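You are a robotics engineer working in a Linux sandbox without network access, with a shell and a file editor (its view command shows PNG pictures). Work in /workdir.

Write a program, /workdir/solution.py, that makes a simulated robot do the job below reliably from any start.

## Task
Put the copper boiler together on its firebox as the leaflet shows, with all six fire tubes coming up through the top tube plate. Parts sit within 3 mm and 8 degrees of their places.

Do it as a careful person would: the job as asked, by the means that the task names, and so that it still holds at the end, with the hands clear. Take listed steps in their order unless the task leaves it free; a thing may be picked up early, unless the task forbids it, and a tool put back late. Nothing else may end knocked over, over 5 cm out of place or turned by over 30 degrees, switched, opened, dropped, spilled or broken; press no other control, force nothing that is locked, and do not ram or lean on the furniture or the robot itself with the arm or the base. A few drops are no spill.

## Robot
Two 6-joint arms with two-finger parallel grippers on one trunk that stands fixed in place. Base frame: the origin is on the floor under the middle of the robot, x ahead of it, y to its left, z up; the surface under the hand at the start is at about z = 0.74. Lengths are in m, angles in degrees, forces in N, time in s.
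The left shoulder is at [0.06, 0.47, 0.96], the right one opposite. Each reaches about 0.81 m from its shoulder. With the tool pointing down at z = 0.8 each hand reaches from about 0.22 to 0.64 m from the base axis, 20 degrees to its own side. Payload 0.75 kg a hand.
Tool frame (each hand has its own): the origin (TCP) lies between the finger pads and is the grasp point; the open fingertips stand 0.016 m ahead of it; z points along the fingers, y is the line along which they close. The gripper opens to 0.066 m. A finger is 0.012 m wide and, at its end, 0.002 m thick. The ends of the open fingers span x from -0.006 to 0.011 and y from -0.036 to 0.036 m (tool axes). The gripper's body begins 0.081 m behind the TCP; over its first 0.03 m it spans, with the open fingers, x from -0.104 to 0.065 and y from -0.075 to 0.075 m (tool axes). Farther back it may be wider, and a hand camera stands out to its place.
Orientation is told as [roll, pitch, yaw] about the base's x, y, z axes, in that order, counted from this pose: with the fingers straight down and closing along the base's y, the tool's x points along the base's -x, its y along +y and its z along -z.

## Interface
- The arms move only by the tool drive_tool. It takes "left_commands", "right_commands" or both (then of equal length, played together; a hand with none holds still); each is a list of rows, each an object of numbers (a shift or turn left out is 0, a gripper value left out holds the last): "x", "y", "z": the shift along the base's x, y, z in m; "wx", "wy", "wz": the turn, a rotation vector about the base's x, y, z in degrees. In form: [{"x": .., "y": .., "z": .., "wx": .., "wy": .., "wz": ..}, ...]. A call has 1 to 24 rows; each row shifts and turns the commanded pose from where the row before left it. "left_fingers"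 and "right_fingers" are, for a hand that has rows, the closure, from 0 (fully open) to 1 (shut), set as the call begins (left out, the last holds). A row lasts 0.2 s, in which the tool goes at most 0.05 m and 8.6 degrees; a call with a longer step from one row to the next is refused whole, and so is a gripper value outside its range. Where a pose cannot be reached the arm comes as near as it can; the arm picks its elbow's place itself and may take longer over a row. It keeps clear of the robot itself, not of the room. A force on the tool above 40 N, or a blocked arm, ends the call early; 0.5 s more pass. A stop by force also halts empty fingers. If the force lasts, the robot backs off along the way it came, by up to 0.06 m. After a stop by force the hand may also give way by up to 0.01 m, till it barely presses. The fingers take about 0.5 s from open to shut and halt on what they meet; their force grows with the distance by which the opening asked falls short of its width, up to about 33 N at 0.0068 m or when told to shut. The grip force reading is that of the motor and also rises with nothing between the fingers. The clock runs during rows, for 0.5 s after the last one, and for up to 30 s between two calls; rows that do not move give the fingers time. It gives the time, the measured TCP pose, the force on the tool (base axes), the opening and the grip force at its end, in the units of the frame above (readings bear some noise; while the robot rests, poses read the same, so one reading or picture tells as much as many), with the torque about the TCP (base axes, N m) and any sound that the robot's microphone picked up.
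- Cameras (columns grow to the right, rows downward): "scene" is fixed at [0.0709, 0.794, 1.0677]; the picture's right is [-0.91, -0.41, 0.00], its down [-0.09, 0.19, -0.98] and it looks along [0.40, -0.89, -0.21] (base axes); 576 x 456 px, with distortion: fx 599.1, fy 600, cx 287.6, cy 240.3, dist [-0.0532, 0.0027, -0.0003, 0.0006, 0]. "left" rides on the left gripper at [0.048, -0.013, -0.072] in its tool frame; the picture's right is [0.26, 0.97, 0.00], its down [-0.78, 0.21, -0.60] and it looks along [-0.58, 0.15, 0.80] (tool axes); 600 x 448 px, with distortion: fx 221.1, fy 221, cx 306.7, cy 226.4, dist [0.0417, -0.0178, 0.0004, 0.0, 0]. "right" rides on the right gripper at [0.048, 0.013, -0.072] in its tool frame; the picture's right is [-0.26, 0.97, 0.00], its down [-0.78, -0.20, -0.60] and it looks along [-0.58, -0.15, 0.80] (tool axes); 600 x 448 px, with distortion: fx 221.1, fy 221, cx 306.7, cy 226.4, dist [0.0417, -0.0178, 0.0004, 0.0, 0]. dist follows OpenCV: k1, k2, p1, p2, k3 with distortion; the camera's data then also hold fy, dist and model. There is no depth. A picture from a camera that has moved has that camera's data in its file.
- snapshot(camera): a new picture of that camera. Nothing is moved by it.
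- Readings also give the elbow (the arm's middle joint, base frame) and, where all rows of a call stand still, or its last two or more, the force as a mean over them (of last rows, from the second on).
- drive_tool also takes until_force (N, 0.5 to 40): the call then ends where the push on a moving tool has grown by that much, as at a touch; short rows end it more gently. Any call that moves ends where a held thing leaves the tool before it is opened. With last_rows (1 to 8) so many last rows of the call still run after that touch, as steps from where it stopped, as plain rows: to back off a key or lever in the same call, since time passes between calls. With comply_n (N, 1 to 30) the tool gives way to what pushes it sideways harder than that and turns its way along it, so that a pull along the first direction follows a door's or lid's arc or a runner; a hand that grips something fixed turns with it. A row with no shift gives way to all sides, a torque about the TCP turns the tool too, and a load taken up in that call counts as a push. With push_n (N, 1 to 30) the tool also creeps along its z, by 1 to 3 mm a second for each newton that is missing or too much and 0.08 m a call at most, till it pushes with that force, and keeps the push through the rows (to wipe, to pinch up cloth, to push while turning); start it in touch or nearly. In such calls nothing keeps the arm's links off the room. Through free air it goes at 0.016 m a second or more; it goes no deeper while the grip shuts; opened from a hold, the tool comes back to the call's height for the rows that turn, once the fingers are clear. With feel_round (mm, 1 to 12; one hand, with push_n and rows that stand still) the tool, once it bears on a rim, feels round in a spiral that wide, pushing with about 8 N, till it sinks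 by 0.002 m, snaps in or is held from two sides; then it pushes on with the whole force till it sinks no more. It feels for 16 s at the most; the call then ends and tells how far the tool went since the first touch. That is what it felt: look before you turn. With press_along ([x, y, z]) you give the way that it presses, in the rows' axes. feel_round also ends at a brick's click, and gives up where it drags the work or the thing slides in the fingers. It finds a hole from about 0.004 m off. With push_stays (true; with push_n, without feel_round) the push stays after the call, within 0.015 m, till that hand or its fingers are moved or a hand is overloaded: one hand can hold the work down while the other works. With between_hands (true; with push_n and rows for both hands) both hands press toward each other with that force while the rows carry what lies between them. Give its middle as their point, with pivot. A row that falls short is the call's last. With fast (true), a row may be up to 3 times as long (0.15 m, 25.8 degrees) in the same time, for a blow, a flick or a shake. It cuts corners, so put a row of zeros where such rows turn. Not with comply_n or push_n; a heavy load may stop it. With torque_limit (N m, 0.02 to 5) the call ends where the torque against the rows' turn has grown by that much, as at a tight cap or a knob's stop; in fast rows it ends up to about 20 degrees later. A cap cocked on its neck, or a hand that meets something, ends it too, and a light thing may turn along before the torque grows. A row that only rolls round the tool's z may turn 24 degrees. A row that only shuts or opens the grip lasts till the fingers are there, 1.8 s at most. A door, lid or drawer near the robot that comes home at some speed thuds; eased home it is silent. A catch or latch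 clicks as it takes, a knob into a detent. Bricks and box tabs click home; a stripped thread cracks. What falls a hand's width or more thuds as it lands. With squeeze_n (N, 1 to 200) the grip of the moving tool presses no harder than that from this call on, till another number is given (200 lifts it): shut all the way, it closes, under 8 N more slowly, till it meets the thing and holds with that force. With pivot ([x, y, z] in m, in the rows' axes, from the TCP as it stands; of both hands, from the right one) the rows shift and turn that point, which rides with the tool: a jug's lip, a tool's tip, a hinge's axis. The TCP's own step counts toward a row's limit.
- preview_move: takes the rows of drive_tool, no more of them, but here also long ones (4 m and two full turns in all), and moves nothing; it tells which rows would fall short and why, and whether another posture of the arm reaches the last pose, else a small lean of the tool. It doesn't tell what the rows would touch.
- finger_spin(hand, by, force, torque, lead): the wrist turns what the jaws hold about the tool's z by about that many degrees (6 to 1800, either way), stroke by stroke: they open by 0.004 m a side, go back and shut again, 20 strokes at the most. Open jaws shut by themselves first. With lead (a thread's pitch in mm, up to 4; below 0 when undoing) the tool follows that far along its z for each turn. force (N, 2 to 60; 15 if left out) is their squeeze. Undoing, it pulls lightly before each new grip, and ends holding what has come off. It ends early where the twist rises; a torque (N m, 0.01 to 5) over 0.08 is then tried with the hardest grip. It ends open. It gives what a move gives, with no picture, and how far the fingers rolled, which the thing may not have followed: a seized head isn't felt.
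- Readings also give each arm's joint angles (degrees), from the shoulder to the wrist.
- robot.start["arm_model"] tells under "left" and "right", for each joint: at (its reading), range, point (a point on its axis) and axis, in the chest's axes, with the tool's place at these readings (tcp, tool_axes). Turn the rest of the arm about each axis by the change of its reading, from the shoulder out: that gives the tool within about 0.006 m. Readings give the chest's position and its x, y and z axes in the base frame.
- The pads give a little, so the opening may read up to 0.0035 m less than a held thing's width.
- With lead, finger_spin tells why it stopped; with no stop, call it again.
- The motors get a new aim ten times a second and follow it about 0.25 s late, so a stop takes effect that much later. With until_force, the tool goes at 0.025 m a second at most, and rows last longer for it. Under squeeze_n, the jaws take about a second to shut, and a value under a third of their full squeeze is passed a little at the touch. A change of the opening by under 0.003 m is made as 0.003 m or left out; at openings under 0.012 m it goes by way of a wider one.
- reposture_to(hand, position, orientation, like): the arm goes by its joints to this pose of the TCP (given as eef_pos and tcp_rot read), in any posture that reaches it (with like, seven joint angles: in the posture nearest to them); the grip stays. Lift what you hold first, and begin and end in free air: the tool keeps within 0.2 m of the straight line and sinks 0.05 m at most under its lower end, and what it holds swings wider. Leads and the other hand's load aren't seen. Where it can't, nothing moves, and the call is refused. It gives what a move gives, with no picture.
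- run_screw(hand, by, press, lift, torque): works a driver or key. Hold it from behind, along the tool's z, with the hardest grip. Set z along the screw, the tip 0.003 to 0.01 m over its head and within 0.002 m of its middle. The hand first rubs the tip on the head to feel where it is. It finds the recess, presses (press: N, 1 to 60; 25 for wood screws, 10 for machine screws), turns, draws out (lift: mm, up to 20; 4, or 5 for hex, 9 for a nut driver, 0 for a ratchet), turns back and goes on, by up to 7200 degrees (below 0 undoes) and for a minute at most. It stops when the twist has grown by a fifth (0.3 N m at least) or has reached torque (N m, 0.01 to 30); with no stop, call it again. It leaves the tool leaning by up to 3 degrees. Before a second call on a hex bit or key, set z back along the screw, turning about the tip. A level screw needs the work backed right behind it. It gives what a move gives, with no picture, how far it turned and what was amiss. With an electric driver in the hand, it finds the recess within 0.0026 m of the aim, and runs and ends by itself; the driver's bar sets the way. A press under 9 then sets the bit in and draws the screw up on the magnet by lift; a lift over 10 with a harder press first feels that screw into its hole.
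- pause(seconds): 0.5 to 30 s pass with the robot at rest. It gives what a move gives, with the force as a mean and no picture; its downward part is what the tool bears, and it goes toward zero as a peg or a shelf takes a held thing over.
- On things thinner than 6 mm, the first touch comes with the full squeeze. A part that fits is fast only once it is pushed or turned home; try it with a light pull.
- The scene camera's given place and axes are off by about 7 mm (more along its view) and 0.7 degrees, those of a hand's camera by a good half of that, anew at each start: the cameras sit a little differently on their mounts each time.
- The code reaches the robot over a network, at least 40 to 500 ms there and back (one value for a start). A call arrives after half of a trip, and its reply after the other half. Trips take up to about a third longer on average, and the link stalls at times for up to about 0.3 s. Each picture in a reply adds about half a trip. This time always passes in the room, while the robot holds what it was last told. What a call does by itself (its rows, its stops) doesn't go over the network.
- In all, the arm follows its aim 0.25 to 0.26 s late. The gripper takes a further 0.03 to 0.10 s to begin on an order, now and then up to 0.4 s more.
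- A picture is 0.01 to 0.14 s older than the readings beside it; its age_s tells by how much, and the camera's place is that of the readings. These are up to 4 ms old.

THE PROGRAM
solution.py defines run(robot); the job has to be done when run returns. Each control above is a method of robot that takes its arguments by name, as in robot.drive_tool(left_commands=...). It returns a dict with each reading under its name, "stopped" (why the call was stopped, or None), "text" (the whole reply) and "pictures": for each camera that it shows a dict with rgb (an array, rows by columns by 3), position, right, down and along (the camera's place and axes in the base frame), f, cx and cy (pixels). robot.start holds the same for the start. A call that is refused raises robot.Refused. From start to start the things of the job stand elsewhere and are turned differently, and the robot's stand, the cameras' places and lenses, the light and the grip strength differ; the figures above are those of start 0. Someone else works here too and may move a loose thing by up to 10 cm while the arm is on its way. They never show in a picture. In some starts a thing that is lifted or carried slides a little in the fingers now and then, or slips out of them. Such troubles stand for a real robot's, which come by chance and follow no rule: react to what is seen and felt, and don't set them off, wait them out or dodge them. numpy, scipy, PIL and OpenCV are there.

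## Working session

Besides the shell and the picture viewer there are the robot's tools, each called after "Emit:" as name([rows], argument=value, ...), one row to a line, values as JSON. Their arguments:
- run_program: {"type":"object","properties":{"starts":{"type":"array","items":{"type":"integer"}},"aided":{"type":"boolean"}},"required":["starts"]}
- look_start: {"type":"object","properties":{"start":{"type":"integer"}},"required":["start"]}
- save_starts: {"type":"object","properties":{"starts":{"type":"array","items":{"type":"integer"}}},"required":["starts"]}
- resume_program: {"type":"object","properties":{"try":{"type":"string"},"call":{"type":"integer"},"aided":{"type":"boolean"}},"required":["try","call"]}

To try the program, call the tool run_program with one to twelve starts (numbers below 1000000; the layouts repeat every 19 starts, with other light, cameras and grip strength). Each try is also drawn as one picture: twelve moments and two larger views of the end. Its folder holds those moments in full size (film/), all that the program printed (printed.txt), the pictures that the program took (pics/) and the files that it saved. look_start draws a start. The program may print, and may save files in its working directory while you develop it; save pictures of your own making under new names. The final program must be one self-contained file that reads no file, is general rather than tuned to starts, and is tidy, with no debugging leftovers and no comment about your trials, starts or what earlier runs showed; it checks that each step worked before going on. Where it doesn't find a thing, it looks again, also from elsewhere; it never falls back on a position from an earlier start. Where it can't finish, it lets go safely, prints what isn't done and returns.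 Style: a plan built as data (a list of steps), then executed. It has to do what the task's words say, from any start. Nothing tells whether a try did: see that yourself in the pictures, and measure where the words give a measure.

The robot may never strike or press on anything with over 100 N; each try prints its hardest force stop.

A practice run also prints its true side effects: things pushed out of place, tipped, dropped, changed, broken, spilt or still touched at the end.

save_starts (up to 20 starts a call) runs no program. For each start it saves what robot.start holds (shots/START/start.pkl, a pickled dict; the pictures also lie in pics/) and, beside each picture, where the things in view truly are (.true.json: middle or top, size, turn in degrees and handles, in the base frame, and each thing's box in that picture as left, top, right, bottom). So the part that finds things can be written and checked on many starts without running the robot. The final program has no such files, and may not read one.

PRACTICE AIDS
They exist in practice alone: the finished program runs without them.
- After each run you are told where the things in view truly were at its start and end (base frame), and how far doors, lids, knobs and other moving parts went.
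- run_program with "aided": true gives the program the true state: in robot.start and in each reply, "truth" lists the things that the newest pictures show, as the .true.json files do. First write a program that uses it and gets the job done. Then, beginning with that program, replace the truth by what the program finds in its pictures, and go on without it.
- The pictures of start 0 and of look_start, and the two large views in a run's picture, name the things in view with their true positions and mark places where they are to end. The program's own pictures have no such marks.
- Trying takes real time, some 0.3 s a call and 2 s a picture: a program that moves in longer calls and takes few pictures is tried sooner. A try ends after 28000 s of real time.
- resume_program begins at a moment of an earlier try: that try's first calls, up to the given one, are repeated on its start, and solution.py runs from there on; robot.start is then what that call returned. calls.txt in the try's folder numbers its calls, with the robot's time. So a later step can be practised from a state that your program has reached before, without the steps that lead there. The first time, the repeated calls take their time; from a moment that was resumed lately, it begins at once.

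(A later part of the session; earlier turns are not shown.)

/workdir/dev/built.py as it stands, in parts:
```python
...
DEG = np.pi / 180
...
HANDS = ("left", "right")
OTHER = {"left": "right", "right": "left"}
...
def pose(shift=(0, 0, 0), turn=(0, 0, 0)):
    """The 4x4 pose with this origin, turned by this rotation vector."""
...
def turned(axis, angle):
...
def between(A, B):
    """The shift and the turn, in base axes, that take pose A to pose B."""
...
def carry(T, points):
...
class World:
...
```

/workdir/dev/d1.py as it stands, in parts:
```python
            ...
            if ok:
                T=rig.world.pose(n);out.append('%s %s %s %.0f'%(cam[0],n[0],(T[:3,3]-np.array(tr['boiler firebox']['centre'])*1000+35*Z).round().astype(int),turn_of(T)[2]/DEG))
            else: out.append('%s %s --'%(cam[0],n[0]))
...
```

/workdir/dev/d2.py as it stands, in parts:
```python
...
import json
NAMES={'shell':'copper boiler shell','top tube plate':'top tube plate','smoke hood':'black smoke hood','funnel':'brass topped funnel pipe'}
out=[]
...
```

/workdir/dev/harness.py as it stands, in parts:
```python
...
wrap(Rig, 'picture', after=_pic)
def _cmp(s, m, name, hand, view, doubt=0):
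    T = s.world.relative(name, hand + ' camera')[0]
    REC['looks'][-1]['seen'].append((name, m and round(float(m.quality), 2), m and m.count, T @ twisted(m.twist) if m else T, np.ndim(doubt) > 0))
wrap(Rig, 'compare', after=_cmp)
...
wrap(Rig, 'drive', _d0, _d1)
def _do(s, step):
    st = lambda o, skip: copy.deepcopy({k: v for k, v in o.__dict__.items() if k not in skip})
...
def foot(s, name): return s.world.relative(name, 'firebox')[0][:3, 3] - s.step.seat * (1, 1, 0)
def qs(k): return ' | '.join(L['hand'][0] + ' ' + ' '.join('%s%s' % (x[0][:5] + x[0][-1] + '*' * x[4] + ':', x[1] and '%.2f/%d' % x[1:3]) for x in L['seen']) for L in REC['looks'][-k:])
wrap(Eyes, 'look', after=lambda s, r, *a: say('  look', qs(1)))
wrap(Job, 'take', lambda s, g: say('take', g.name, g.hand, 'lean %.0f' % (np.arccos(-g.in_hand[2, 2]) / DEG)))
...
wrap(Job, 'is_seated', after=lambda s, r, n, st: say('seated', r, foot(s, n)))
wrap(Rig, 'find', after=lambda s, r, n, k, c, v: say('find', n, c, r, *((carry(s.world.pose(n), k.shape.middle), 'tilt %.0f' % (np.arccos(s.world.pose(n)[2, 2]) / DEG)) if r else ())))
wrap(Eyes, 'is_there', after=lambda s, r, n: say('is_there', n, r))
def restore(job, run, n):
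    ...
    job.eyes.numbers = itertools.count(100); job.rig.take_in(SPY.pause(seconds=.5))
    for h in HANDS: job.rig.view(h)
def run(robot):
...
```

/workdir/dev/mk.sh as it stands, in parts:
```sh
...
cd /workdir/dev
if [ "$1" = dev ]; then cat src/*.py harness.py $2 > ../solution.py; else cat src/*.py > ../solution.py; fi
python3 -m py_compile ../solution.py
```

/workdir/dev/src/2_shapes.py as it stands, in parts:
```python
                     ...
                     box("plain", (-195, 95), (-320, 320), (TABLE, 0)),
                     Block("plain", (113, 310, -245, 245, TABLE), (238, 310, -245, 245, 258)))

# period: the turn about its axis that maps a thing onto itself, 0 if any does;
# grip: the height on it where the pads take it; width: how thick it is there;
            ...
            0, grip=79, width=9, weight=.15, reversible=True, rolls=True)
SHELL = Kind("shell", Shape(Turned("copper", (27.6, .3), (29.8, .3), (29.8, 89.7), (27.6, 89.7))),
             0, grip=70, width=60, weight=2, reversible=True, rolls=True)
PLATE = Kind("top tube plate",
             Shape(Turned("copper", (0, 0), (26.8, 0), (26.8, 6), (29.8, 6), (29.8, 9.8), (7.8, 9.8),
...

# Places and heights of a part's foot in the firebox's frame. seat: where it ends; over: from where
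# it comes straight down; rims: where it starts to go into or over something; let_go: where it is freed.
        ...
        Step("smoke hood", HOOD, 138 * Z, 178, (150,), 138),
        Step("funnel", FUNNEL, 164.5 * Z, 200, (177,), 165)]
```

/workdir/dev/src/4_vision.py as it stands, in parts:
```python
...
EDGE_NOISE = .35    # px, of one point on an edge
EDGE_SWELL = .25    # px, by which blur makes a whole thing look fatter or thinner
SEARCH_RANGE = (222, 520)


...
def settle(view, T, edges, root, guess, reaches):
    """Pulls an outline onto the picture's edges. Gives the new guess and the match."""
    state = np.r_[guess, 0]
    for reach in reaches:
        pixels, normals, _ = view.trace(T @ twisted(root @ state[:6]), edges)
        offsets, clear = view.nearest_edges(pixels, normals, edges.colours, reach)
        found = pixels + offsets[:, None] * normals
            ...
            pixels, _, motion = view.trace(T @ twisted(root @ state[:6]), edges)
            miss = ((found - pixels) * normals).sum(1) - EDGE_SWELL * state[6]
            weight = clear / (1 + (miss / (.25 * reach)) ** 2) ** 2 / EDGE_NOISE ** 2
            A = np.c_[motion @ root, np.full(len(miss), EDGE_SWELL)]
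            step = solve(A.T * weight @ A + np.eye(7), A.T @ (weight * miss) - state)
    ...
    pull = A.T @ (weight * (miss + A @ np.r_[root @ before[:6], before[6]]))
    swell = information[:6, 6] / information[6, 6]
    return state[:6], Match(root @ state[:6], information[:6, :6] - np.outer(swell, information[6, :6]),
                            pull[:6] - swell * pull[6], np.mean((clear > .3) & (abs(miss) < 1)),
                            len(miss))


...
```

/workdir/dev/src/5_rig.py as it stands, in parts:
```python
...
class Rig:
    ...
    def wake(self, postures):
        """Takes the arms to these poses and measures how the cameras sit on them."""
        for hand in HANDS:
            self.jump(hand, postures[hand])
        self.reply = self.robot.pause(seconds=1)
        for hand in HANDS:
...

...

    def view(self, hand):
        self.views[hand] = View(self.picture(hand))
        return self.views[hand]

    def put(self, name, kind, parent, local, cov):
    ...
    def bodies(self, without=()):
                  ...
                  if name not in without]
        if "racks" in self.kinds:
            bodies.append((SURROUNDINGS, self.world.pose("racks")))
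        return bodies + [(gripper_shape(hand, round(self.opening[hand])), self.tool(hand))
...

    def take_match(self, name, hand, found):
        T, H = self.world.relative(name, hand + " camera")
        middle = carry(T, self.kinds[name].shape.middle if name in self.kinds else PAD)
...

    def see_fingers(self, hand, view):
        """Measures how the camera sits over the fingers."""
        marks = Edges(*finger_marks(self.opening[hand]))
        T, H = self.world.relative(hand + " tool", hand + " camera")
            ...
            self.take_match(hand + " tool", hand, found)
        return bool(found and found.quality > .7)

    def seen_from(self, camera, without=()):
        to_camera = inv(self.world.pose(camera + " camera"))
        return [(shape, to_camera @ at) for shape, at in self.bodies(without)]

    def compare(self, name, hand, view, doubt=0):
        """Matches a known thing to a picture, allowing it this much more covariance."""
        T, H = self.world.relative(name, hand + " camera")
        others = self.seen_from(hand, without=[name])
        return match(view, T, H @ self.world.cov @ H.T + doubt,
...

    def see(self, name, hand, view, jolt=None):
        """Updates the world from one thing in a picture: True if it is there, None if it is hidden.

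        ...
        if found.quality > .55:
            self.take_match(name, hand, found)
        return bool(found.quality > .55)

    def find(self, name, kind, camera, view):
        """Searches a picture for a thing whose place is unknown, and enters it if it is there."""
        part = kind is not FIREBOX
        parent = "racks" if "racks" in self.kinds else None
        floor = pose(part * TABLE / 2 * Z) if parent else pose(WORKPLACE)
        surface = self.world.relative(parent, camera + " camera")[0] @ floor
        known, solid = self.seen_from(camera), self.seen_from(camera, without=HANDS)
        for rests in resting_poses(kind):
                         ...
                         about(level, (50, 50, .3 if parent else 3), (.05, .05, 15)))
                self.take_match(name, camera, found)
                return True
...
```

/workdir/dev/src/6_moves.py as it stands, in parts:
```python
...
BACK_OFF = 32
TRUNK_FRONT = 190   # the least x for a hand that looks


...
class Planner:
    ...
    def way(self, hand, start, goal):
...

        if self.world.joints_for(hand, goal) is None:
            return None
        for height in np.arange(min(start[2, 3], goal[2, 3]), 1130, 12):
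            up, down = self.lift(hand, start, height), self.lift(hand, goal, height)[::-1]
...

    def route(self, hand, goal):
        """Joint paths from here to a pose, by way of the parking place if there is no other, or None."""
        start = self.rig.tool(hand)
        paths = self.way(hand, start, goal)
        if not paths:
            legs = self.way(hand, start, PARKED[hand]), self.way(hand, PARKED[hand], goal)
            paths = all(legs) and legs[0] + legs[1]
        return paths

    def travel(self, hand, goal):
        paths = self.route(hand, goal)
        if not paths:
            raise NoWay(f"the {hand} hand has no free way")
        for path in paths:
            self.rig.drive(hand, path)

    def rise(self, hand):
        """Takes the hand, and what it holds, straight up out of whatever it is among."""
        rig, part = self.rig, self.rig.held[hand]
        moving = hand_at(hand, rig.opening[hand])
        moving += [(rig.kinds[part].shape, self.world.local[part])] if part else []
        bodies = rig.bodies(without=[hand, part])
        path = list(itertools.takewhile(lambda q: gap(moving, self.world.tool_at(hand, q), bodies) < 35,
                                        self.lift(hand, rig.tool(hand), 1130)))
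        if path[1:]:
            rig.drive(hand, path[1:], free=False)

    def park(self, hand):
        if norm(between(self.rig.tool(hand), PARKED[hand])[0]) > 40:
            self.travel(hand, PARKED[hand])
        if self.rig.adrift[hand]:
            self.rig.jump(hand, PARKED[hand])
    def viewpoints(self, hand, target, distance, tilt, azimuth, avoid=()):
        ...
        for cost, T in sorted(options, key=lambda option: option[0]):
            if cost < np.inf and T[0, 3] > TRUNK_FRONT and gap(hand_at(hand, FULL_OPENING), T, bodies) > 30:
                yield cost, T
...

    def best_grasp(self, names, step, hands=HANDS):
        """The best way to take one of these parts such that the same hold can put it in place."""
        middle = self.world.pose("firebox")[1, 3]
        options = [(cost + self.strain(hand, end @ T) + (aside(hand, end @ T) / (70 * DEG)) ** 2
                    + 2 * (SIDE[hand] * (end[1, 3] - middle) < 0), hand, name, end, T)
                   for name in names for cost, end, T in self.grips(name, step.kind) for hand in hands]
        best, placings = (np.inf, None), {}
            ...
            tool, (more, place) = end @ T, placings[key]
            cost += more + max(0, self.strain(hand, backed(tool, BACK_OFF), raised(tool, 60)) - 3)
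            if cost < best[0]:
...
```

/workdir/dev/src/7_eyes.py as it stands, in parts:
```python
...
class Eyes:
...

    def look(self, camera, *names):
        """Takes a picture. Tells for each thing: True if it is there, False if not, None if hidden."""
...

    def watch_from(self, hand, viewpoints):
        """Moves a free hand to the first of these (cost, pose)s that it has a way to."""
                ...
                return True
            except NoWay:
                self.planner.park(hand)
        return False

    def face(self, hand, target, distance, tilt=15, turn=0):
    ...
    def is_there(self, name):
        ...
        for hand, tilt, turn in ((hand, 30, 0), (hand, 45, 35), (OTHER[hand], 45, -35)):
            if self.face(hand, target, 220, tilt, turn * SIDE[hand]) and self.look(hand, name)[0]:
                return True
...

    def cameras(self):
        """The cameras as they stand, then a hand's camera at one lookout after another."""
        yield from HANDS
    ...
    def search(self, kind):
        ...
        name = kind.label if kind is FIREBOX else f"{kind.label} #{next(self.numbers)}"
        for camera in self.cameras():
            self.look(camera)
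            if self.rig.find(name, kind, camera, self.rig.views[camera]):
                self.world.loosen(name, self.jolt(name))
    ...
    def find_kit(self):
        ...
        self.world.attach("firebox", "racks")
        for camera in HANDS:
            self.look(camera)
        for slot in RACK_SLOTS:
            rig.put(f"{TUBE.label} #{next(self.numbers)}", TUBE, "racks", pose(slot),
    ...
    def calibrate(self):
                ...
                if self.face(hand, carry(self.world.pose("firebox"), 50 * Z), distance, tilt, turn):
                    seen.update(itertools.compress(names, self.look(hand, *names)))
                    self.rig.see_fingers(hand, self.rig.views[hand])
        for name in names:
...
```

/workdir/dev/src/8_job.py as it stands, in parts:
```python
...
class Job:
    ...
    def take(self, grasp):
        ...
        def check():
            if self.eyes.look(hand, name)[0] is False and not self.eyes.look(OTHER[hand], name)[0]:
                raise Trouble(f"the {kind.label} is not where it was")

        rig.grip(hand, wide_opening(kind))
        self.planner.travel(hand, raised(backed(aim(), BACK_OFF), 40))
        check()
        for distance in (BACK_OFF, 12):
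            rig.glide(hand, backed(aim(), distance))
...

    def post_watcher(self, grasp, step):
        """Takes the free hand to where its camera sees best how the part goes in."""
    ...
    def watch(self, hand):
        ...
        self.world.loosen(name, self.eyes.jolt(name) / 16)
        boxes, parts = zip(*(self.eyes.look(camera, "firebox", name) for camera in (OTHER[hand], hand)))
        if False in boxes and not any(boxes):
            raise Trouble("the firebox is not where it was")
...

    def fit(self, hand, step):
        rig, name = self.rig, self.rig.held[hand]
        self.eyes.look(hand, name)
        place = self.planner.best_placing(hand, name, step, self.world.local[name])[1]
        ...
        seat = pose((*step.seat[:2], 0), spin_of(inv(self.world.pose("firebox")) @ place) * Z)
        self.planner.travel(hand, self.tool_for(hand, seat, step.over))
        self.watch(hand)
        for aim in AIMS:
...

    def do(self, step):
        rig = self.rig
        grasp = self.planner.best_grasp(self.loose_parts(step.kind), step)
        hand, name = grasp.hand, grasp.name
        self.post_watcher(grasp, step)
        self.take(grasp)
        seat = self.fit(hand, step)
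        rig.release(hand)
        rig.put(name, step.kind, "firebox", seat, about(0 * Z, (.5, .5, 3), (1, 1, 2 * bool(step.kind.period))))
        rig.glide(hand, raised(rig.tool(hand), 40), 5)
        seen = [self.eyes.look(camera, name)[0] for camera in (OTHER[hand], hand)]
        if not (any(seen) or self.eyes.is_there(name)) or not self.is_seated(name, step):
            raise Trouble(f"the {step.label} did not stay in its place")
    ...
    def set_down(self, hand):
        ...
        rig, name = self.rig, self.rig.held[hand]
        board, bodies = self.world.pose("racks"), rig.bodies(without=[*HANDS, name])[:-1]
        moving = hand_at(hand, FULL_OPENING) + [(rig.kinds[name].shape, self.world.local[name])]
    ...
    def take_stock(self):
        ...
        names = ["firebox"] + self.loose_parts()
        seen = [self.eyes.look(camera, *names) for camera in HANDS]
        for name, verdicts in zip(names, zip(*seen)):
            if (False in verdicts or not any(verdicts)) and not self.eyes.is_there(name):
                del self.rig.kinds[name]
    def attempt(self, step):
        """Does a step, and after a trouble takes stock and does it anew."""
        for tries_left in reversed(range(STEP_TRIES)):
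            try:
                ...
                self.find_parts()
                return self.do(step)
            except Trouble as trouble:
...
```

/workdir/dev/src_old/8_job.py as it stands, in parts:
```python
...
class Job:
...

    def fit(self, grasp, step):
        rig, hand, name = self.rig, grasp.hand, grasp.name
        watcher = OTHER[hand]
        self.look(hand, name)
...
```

```bash
cd /workdir/dev; python3 - <<'EOF'
def edit(p,*pairs):
    s=open('src/'+p).read()
    for a,b in pairs:
        assert a in s,(p,a)
        s=s.replace(a,b)
    open('src/'+p,'w').write(s)
def cut(p,a,b,new):
    s=open('src/'+p).read();i=s.index(a);j=s.index(b,i) if b else len(s);open('src/'+p,'w').write(s[:i]+new+s[j:])
cut('2_shapes.py','SHELL = Kind','# Places and heights','''SHELL = Kind("shell", Shape(Turned("copper", (27.6, .2), (29.9, .2), (29.9, 89.8), (27.6, 89.8))),
             0, grip=70, width=60, weight=2, reversible=True, rolls=True)
PLATE = Kind("top tube plate",
             Shape(Turned("copper", (0, 0), (27.1, 0), (27.1, 5.8), (29.9, 5.8), (29.9, 9.7), (7.7, 9.7),
                          (7.7, 25.5), (0, 25.5)), marks=hole_marks(6.2, 9.7)),
             60 * DEG, grip=22.5, width=16, weight=.7)
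HOOD = Kind("smoke hood",
            Shape(Turned("black", (0, 0), (30, 0), (30, 12.4), (14.7, 25.4), (7.9, 28), (7.9, 39.8),
                         (0, 39.8))),
            0, grip=37, width=16, weight=.5)
FUNNEL = Kind("funnel",
              Shape(Turned("black", (0, 0), (10.95, 0), (10.95, 55.9), (0, 55.9)),
                    Turned("brass", (0, 55.9), (11.35, 55.9), (13.55, 60.1), (13.55, 62.2), (11.4, 65), (0, 65))),
              0, grip=42, width=22, weight=.3, rolls=True)

''')
edit('2_shapes.py',('200, (177,), 165','200, (178,), 165'),
 ('''(238, 310, -245, 245, 258)))
''','''(238, 310, -245, 245, 258)))
PLATFORM = Shape(box("robot", (-400, 208), (-900, 900), (600, 843)))     # the robot's, in the base frame
'''))
edit('4_vision.py',
 ('''EDGE_SWELL = .25    # px, by which blur makes a whole thing look fatter or thinner
''','''EDGE_SWELL = .25    # px, by which blur makes a whole thing look fatter or thinner
SHAPE_ERROR = .13   # mm, by which the shapes are off
'''),
 ('''    state = np.r_[guess, 0]
''','''    state = np.r_[guess, 0]
    error = SHAPE_ERROR * view.focal[0] / norm(carry(T, edges.points.mean(0)))
    noise, swell = np.hypot(EDGE_NOISE, error), np.full(len(edges.points), np.hypot(EDGE_SWELL, error))
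'''),
 ('- EDGE_SWELL * state[6]','- swell * state[6]'),('/ EDGE_NOISE ** 2\n            A','/ noise ** 2\n            A'),
 ('np.full(len(miss), EDGE_SWELL)','swell'),
 ('''    swell = information[:6, 6] / information[6, 6]
    return state[:6], Match(root @ state[:6], information[:6, :6] - np.outer(swell, information[6, :6]),
                            pull[:6] - swell * pull[6], np.mean((clear > .3) & (abs(miss) < 1)),
                            len(miss))''','''    shared = information[:6, 6] / information[6, 6]
    quality = np.mean((clear > .3) & (abs(miss) < max(1, 2.6 * noise)))
    return state[:6], Match(root @ state[:6], information[:6, :6] - np.outer(shared, information[6, :6]),
                            pull[:6] - shared * pull[6], quality, len(miss))'''))
cut('5_rig.py','    def see(self','    def find(self','''    def has_shifted(self, name, hand, jolt):
        """Whether the picture fits clearly better if the thing had a sudden shift of this covariance."""
        found = self.compare(name, hand)
        if found is None or found.quality > .92:
            return False
        shifted = self.compare(name, hand, jolt)
        return bool(shifted and shifted.quality > max(found.quality + .08, .6)
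                    and shifted.count > .6 * found.count)

    def see(self, name, hand):
        """Updates the world from one thing in a picture: True if it is there, None if it is hidden."""
        found = self.compare(name, hand)
        if found and found.quality > .55:
            self.take_match(name, hand, found)
            return True
        return False if found and found.count > 18 else None

''')
edit('5_rig.py',('def compare(self, name, hand, view, doubt=0):\n        """Matches a known thing to a picture, allowing it this much more covariance."""\n','def compare(self, name, hand, doubt=0):\n        """Matches a known thing to a hand\'s last picture, allowing it this much more covariance."""\n'),
 ('others = self.seen_from(hand, without=[name])','view, others = self.views[hand], self.seen_from(hand, without=[name])'),
 ('''    def view(self, hand):
        self.views[hand] = View(self.picture(hand))
        return self.views[hand]
''','''    def snap(self, hand):
        self.views[hand] = View(self.picture(hand))
'''),
 ('def see_fingers(self, hand, view):','def see_fingers(self, hand):'),
 ('marks = Edges(*finger_marks(self.opening[hand]))','view, marks = self.views[hand], Edges(*finger_marks(self.opening[hand]))'),
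 ('''        return bool(found and found.quality > .7)
''',''),
 ('def find(self, name, kind, camera, view):\n        """Searches a picture','def find(self, name, kind, hand):\n        """Searches a hand\'s last picture'),
 ('part = kind is not FIREBOX\n','view, part = self.views[hand], kind is not FIREBOX\n'),
 ('camera + " camera"','hand + " camera"'),('seen_from(camera','seen_from(hand'),('seen_from(self, camera','seen_from(self, hand'),('take_match(name, camera','take_match(name, hand'),
 ('''        if "racks" in self.kinds:
            bodies.append((SURROUNDINGS, self.world.pose("racks")))''','''        bodies.append((PLATFORM, pose()))
        if "racks" in self.kinds and "board" not in without:
            bodies.append((SURROUNDINGS, self.world.pose("racks")))'''))
cut('7_eyes.py','    def look(self','    def watch_from','''    def look(self, hands, *names):
        """Takes pictures. Tells for each thing: True if it is there, False if not, None if hidden."""
        rig, seen = self.rig, {}
        for hand in hands:
            rig.snap(hand)
        for name in dict.fromkeys(("firebox", "racks") + names):
            if name in rig.kinds:
                jolt = self.jolt(name)
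                if name != "racks" and any(rig.has_shifted(name, hand, jolt) for hand in hands):
                    self.world.loosen(name, jolt)
                verdicts = [rig.see(name, hand) for hand in hands]
                seen[name] = any(verdicts) or (False if False in verdicts else None)
        return [seen.get(name) for name in names]

''')
edit('7_eyes.py',('self.look(hand, name)[0]','self.look([hand], name)[0]'),
 ('''        for camera in self.cameras():
            self.look(camera)
            if self.rig.find(name, kind, camera, self.rig.views[camera]):''','''        for hand in self.lookouts():
            self.look([hand])
            if self.rig.find(name, kind, hand):'''),('def cameras(self):\n        """The cameras as they stand, then a hand\'s camera at one lookout after another."""','def lookouts(self):\n        """Names the hands as they stand, then takes one to one lookout after another."""'),
 ('''        for hand in HANDS:
            rig.see_fingers(hand, rig.view(hand))''','''        for hand in HANDS:
            rig.snap(hand)
            rig.see_fingers(hand)'''),
 ('''        for camera in HANDS:
            self.look(camera)
''','''        self.look(HANDS)
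'''),('self.look(hand, *names)','self.look([hand], *names)'),('see_fingers(hand, self.rig.views[hand])','see_fingers(hand)'),
 ('''            except NoWay:
                self.planner.park(hand)
''','''            except NoWay:
                if self.rig.adrift[hand]:
                    self.planner.park(hand)
'''))
cut('6_moves.py','    def route(self','    def rise(','''    def route(self, hand, goal):
        """Joint paths from here to a pose, with a detour if there is no other way, or None."""
        start = self.rig.tool(hand)
        drawn_back = pose(20 * Z - 90 * radial(heading(hand, start[:3, 3]))) @ start
        for stops in ([], [drawn_back], [PARKED[hand]], [drawn_back, PARKED[hand]]):
            ends = [start, *stops, goal]
            legs = list(itertools.takewhile(bool, (self.way(hand, a, b) for a, b in zip(ends, ends[1:]))))
            if len(legs) > len(stops):
                return list(itertools.chain(*legs))
        return None

    def travel(self, hand, goal):
        paths = self.route(hand, goal)
        if not paths:
            raise NoWay(f"the {hand} hand has no free way")
        for path in paths:
            self.rig.drive(hand, path)

    def push_on(self, hand, goal):
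        """Travels, and has the other hand make room if need be. Tells whether that had to."""
        try:
            self.travel(hand, goal)
            return False
        except NoWay:
            if self.rig.adrift[hand] or self.rig.held[OTHER[hand]]:
                raise
        self.travel(OTHER[hand], PARKED[OTHER[hand]])
        self.travel(hand, goal)
        return True

''')
edit('6_moves.py',('''            self.travel(hand, PARKED[hand])
        if self.rig.adrift''','''            self.push_on(hand, PARKED[hand])
        if self.rig.adrift'''),("TRUNK_FRONT = 190   # the least x for a hand that looks\n",""),("T[0, 3] > TRUNK_FRONT and ",""),
 ('''        if self.world.joints_for(hand, goal) is None:
            return None
''','''        if any(self.world.joints_for(hand, T) is None for T in (start, goal)) or ends[1][1] < -6:
            return None
'''),
 ('''    def best_grasp(self, names, step, hands=HANDS):
        """The best way to take one of these parts such that the same hold can put it in place."""
''','''    def best_grasp(self, names, step, failed):
        """The best way to take one of these parts such that the same hold can put it in place.

        Grasps like those that failed cost more.
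        """
'''),('for hand in hands]','for hand in HANDS]'),
 ('''            cost += more + max(0,''','''            cost += sum(3 * np.exp(-(norm(between(old, tool)[1]) / (30 * DEG)) ** 2)
                        for other, old in failed if other == hand)
            cost += more + max(0,'''))
edit('8_job.py',
 ('''            if self.eyes.look(hand, name)[0] is False and not self.eyes.look(OTHER[hand], name)[0]:''','''            if self.eyes.look([hand], name)[0] is False and not self.eyes.look([OTHER[hand]], name)[0]:'''),
 ('''        rig.grip(hand, wide_opening(kind))
        self.planner.travel(hand, raised(backed(aim(), BACK_OFF), 40))
        check()
''','''        check()
'''),
 ('''    def post_watcher(self, grasp, step):''','''    def post_watcher(self, grasp, step):'''),
 ('''        boxes, parts = zip(*(self.eyes.look(camera, "firebox", name) for camera in (OTHER[hand], hand)))
        if False in boxes and not any(boxes):''','''        if self.eyes.look(HANDS, "firebox", name)[0] is False:'''),
 ('''    def fit(self, hand, step):
        rig, name = self.rig, self.rig.held[hand]
        self.eyes.look(hand, name)''','''    def fit(self, grasp, step):
        rig, hand, name = self.rig, grasp.hand, grasp.name
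        self.eyes.look([hand], name)'''),
 ('''        self.planner.travel(hand, self.tool_for(hand, seat, step.over))
''','''        if self.planner.push_on(hand, self.tool_for(hand, seat, step.over)):
            self.post_watcher(grasp._replace(place=place), step)
'''),
 ('''    def do(self, step):
        rig = self.rig
        grasp = self.planner.best_grasp(self.loose_parts(step.kind), step)
        hand, name = grasp.hand, grasp.name
        self.post_watcher(grasp, step)
        self.take(grasp)
        seat = self.fit(hand, step)
''','''    def do(self, step, tried):
        rig = self.rig
        grasp = self.planner.best_grasp(self.loose_parts(step.kind), step, tried)
        hand, name, pick = grasp.hand, grasp.name, self.world.pose(grasp.name) @ grasp.tool
        tried.append((hand, pick))
        rig.grip(hand, wide_opening(step.kind))
        self.planner.push_on(hand, raised(backed(pick, BACK_OFF), 40))
        self.post_watcher(grasp, step)
        self.take(grasp)
        seat = self.fit(grasp, step)
'''),
 ('''        seen = [self.eyes.look(camera, name)[0] for camera in (OTHER[hand], hand)]
        if not (any(seen) or self.eyes.is_there(name)) or''','''        if not (self.eyes.look(HANDS, name)[0] or self.eyes.is_there(name)) or'''),
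 ('rig.bodies(without=[*HANDS, name])[:-1]','rig.bodies(without=[*HANDS, name, "board"])'),
 ('''                self.eyes.look(hand, name)
''','''                self.eyes.look([hand], name)
'''),
 ('''        seen = [self.eyes.look(camera, *names) for camera in HANDS]
        for name, verdicts in zip(names, zip(*seen)):
            if (False in verdicts or not any(verdicts)) and not self.eyes.is_there(name):''','''        for name, seen in zip(names, self.eyes.look(HANDS, *names)):
            if not seen and name in self.rig.kinds and not self.eyes.is_there(name):'''),
 ('''        for tries_left in reversed''','''        tried = []
        for tries_left in reversed'''),('self.do(step)','self.do(step, tried)'))
s=open('harness.py').read()
s=s.replace("def _cmp(s, m, name, hand, view, doubt=0):","def _cmp(s, m, name, hand, doubt=0):").replace("    REC['looks'][-1]['seen'].append((name","    [L for L in REC['looks'][-4:] if L['hand'] == hand][-1]['seen'].append((name")
s=s.replace("def _do(s, step):","def _do(s, step, tried):").replace("lambda s, r, n, k, c, v:","lambda s, r, n, k, c:").replace("job.rig.view(h)","job.rig.snap(h)")
s=s.replace("after=lambda s, r, *a: say('  look', qs(1))","after=lambda s, r, hands, *a: say('  look', qs(len(hands)))")
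s=s.replace("for x in L['seen']) for L in","for x in {y[0]: y for y in L['seen']}.values()) for L in")
s=s.replace("wrap(Rig, 'find'","wrap(Rig, 'has_shifted', after=lambda s, r, n, h, j: r and say('  JOLT', n, h, [x[1] for x in [L for L in REC['looks'][-4:] if L['hand'] == h][-1]['seen'][-2:]]))\nwrap(Rig, 'find'")
open('harness.py','w').write(s)
EOF
cat > t2.py <<'EOF'
from lib import *
import json
for run in sys.argv[1:]:
    R=rec(run);rig=rig_at(R['looks'][-1]);pl=Planner(rig);k=int(run.split('start')[1].strip('/'))
    tr={t['name']:t for c in('scene','left','right') for t in json.load(open('/workdir/shots/%d/pics/000_%s.true.json'%(k,c)))['things']};out=[]
    for n,st in (('copper boiler shell',6),('top tube plate',7),('black smoke hood',8),('brass topped funnel pipe',9)):
        t=tr[n];kind=PLAN[st].kind;Rm=turned(Z,(t['yaw']+90)*DEG)@turned(Y,np.pi/2) if t['tilt']>45 else pose()
        rig.put(n,kind,None,pose(np.array(t['centre'])*1000)@Rm@pose(-kind.shape.middle),0)
    for n,st in (('copper boiler shell',6),('top tube plate',7),('black smoke hood',8),('brass topped funnel pipe',9)):
        try: g=pl.best_grasp([n],PLAN[st],[]);out.append('%s %s %.0f'%(n[-5:],g.hand,np.arccos(-g.in_hand[2,2])/DEG))
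        except Trouble as e: out.append(str(e))
    print(run,out)
EOF
python3 t2.py 013_start3 013_start5 013_start8 013_start15 013_start16; ./mk.sh dev; grep -n -B3 -A3 "not where" ../runs/014_start3/lines.txt | cut -c1-150
```

```text
013_start3 ['shell left 40', 'plate right 30', ' hood right 30', ' pipe left 40']
013_start5 ['shell left 30', 'plate right 30', ' hood right 30', ' pipe left 30']
013_start8 ['shell left 60', 'plate right 30', ' hood right 20', ' pipe right 30']
013_start15 ['shell left 40', 'plate right 30', ' hood right 30', ' pipe left 80']
013_start16 ['shell left 20', 'plate right 30', ' hood right 20', 'no hand can take the funnel']
220-[271]   look r firebx:- rackss:1.00/26 top t9:0.86/132 top t9*:0.85/127
221-[273]   look r firebx:- rackss:1.00/30 top t9:0.0 top t9*:0.0
222-[274]   look l firebx:0.94/36 rackss:1.00/39 top t9:0.0 top t9*:0.0
223:[274] top tube plate: the top tube plate is not where it was; trying again
224-[279]   look l firebx:1.00/38 rackss:0.96/52 funne8:0.08/24 funne8*:0.75/24 top t9:- smoke0:-
225-[280]   look r firebx:1.00/61 rackss:0.97/34 funne8:- top t9:0.0 top t9*:0.0 smoke0:0.99/72
226-[283]   look r firebx:0.93/29 rackss:1.00/34 top t9:0.0 top t9*:0.0
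```

```bash
cd /workdir/dev; ls -la . src; wc -l src/*; cat mk.sh
```

```text
.:
total 200088
drwxr-xr-x 4 agent agent      4096 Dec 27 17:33 .
drwxr-xr-x 9 agent agent      4096 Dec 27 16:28 ..
-rw-r--r-- 1 agent agent       648 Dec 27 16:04 a1.py
-rw-r--r-- 1 agent agent       669 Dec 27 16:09 a2.py
-rw-r--r-- 1 agent agent      1624 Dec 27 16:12 a3.py
-rw-r--r-- 1 agent agent      1639 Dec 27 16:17 a4.py
-rw-r--r-- 1 agent agent     75557 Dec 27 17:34 built.py
-rw-r--r-- 1 agent agent       933 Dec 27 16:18 c1.py
-rw-r--r-- 1 agent agent       562 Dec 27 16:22 c2.py
-rw-r--r-- 1 agent agent       458 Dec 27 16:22 c3.py
-rw-r--r-- 1 agent agent      3807 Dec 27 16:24 cal.py
-rw-r--r-- 1 agent agent      2669 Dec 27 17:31 cal2.py
-rw-r--r-- 1 agent agent      1002 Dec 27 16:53 d1.py
-rw-r--r-- 1 agent agent      2355 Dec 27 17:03 d2.py
-rw-r--r-- 1 agent agent       742 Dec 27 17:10 d3.py
-rw-r--r-- 1 agent agent      1064 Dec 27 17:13 d4.py
-rw-r--r-- 1 agent agent       736 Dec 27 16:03 e1.py
-rw-r--r-- 1 agent agent      1486 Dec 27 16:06 e2.py
-rw-r--r-- 1 agent agent       363 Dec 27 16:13 e3.py
-rw-r--r-- 1 agent agent      5786 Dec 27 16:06 explib.py
-rw-r--r-- 1 agent agent      1428 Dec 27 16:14 f1.py
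-rw-r--r-- 1 agent agent      3708 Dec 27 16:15 f2.py
-rw-r--r-- 1 agent agent      2547 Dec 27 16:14 f3.py
-rw-r--r-- 1 agent agent 102093147 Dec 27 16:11 fits0.pkl
-rw-r--r-- 1 agent agent 102506560 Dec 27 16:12 fits1.pkl
-rw-r--r-- 1 agent agent      2652 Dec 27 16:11 g0.py
-rw-r--r-- 1 agent agent      2692 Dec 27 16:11 g1.py
-rw-r--r-- 1 agent agent      5415 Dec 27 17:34 harness.py
-rw-r--r-- 1 agent agent      4025 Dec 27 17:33 lib.py
-rwxr-xr-x 1 agent agent       246 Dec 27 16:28 mk.sh
-rw-r--r-- 1 agent agent       278 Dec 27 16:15 mount6.pkl
-rw-r--r-- 1 agent agent       571 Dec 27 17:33 q.py
-rw-r--r-- 1 agent agent       228 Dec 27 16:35 sh.py
drwxr-xr-x 2 agent agent      4096 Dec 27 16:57 src
drwxr-xr-x 2 agent agent      4096 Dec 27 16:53 src_old
-rw-r--r-- 1 agent agent       764 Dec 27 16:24 t1.py
-rw-r--r-- 1 agent agent       927 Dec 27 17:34 t2.py
-rw-r--r-- 1 agent agent      1062 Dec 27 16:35 t3.py
-rw-r--r-- 1 agent agent      1052 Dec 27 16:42 t4.py
-rw-r--r-- 1 agent agent       405 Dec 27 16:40 t5.py
-rw-r--r-- 1 agent agent      1253 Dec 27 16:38 t6.py
-rw-r--r-- 1 agent agent       796 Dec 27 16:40 t7.py
-rw-r--r-- 1 agent agent       748 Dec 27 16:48 t8.py
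-rw-r--r-- 1 agent agent      9318 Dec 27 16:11 vis0.py
-rw-r--r-- 1 agent agent        26 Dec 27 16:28 x1.py
-rw-r--r-- 1 agent agent       750 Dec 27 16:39 x2.py
-rw-r--r-- 1 agent agent      1151 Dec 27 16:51 x3.py
-rw-r--r-- 1 agent agent       181 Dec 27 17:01 x4.py
-rw-r--r-- 1 agent agent       672 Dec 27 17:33 x5.py

src:
total 92
drwxr-xr-x 2 agent agent  4096 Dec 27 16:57 .
drwxr-xr-x 4 agent agent  4096 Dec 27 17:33 ..
-rw-r--r-- 1 agent agent  2649 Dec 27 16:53 1_geometry.py
-rw-r--r-- 1 agent agent 11161 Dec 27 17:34 2_shapes.py
-rw-r--r-- 1 agent agent  7452 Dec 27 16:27 3_world.py
-rw-r--r-- 1 agent agent 12134 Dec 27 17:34 4_vision.py
-rw-r--r-- 1 agent agent 13795 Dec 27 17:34 5_rig.py
-rw-r--r-- 1 agent agent 10818 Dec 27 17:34 6_moves.py
-rw-r--r-- 1 agent agent  5556 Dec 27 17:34 7_eyes.py
-rw-r--r-- 1 agent agent 11992 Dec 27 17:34 8_job.py
   95 src/1_geometry.py
  215 src/2_shapes.py
  168 src/3_world.py
  233 src/4_vision.py
  278 src/5_rig.py
  217 src/6_moves.py
  119 src/7_eyes.py
  254 src/8_job.py
 1579 total
#!/bin/bash
# mk.sh            -> final build ; mk.sh dev [extra.py] -> with harness
cd /workdir/dev
if [ "$1" = dev ]; then cat src/*.py harness.py $2 > ../solution.py; else cat src/*.py > ../solution.py; fi
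python3 -m py_compile ../solution.py
```

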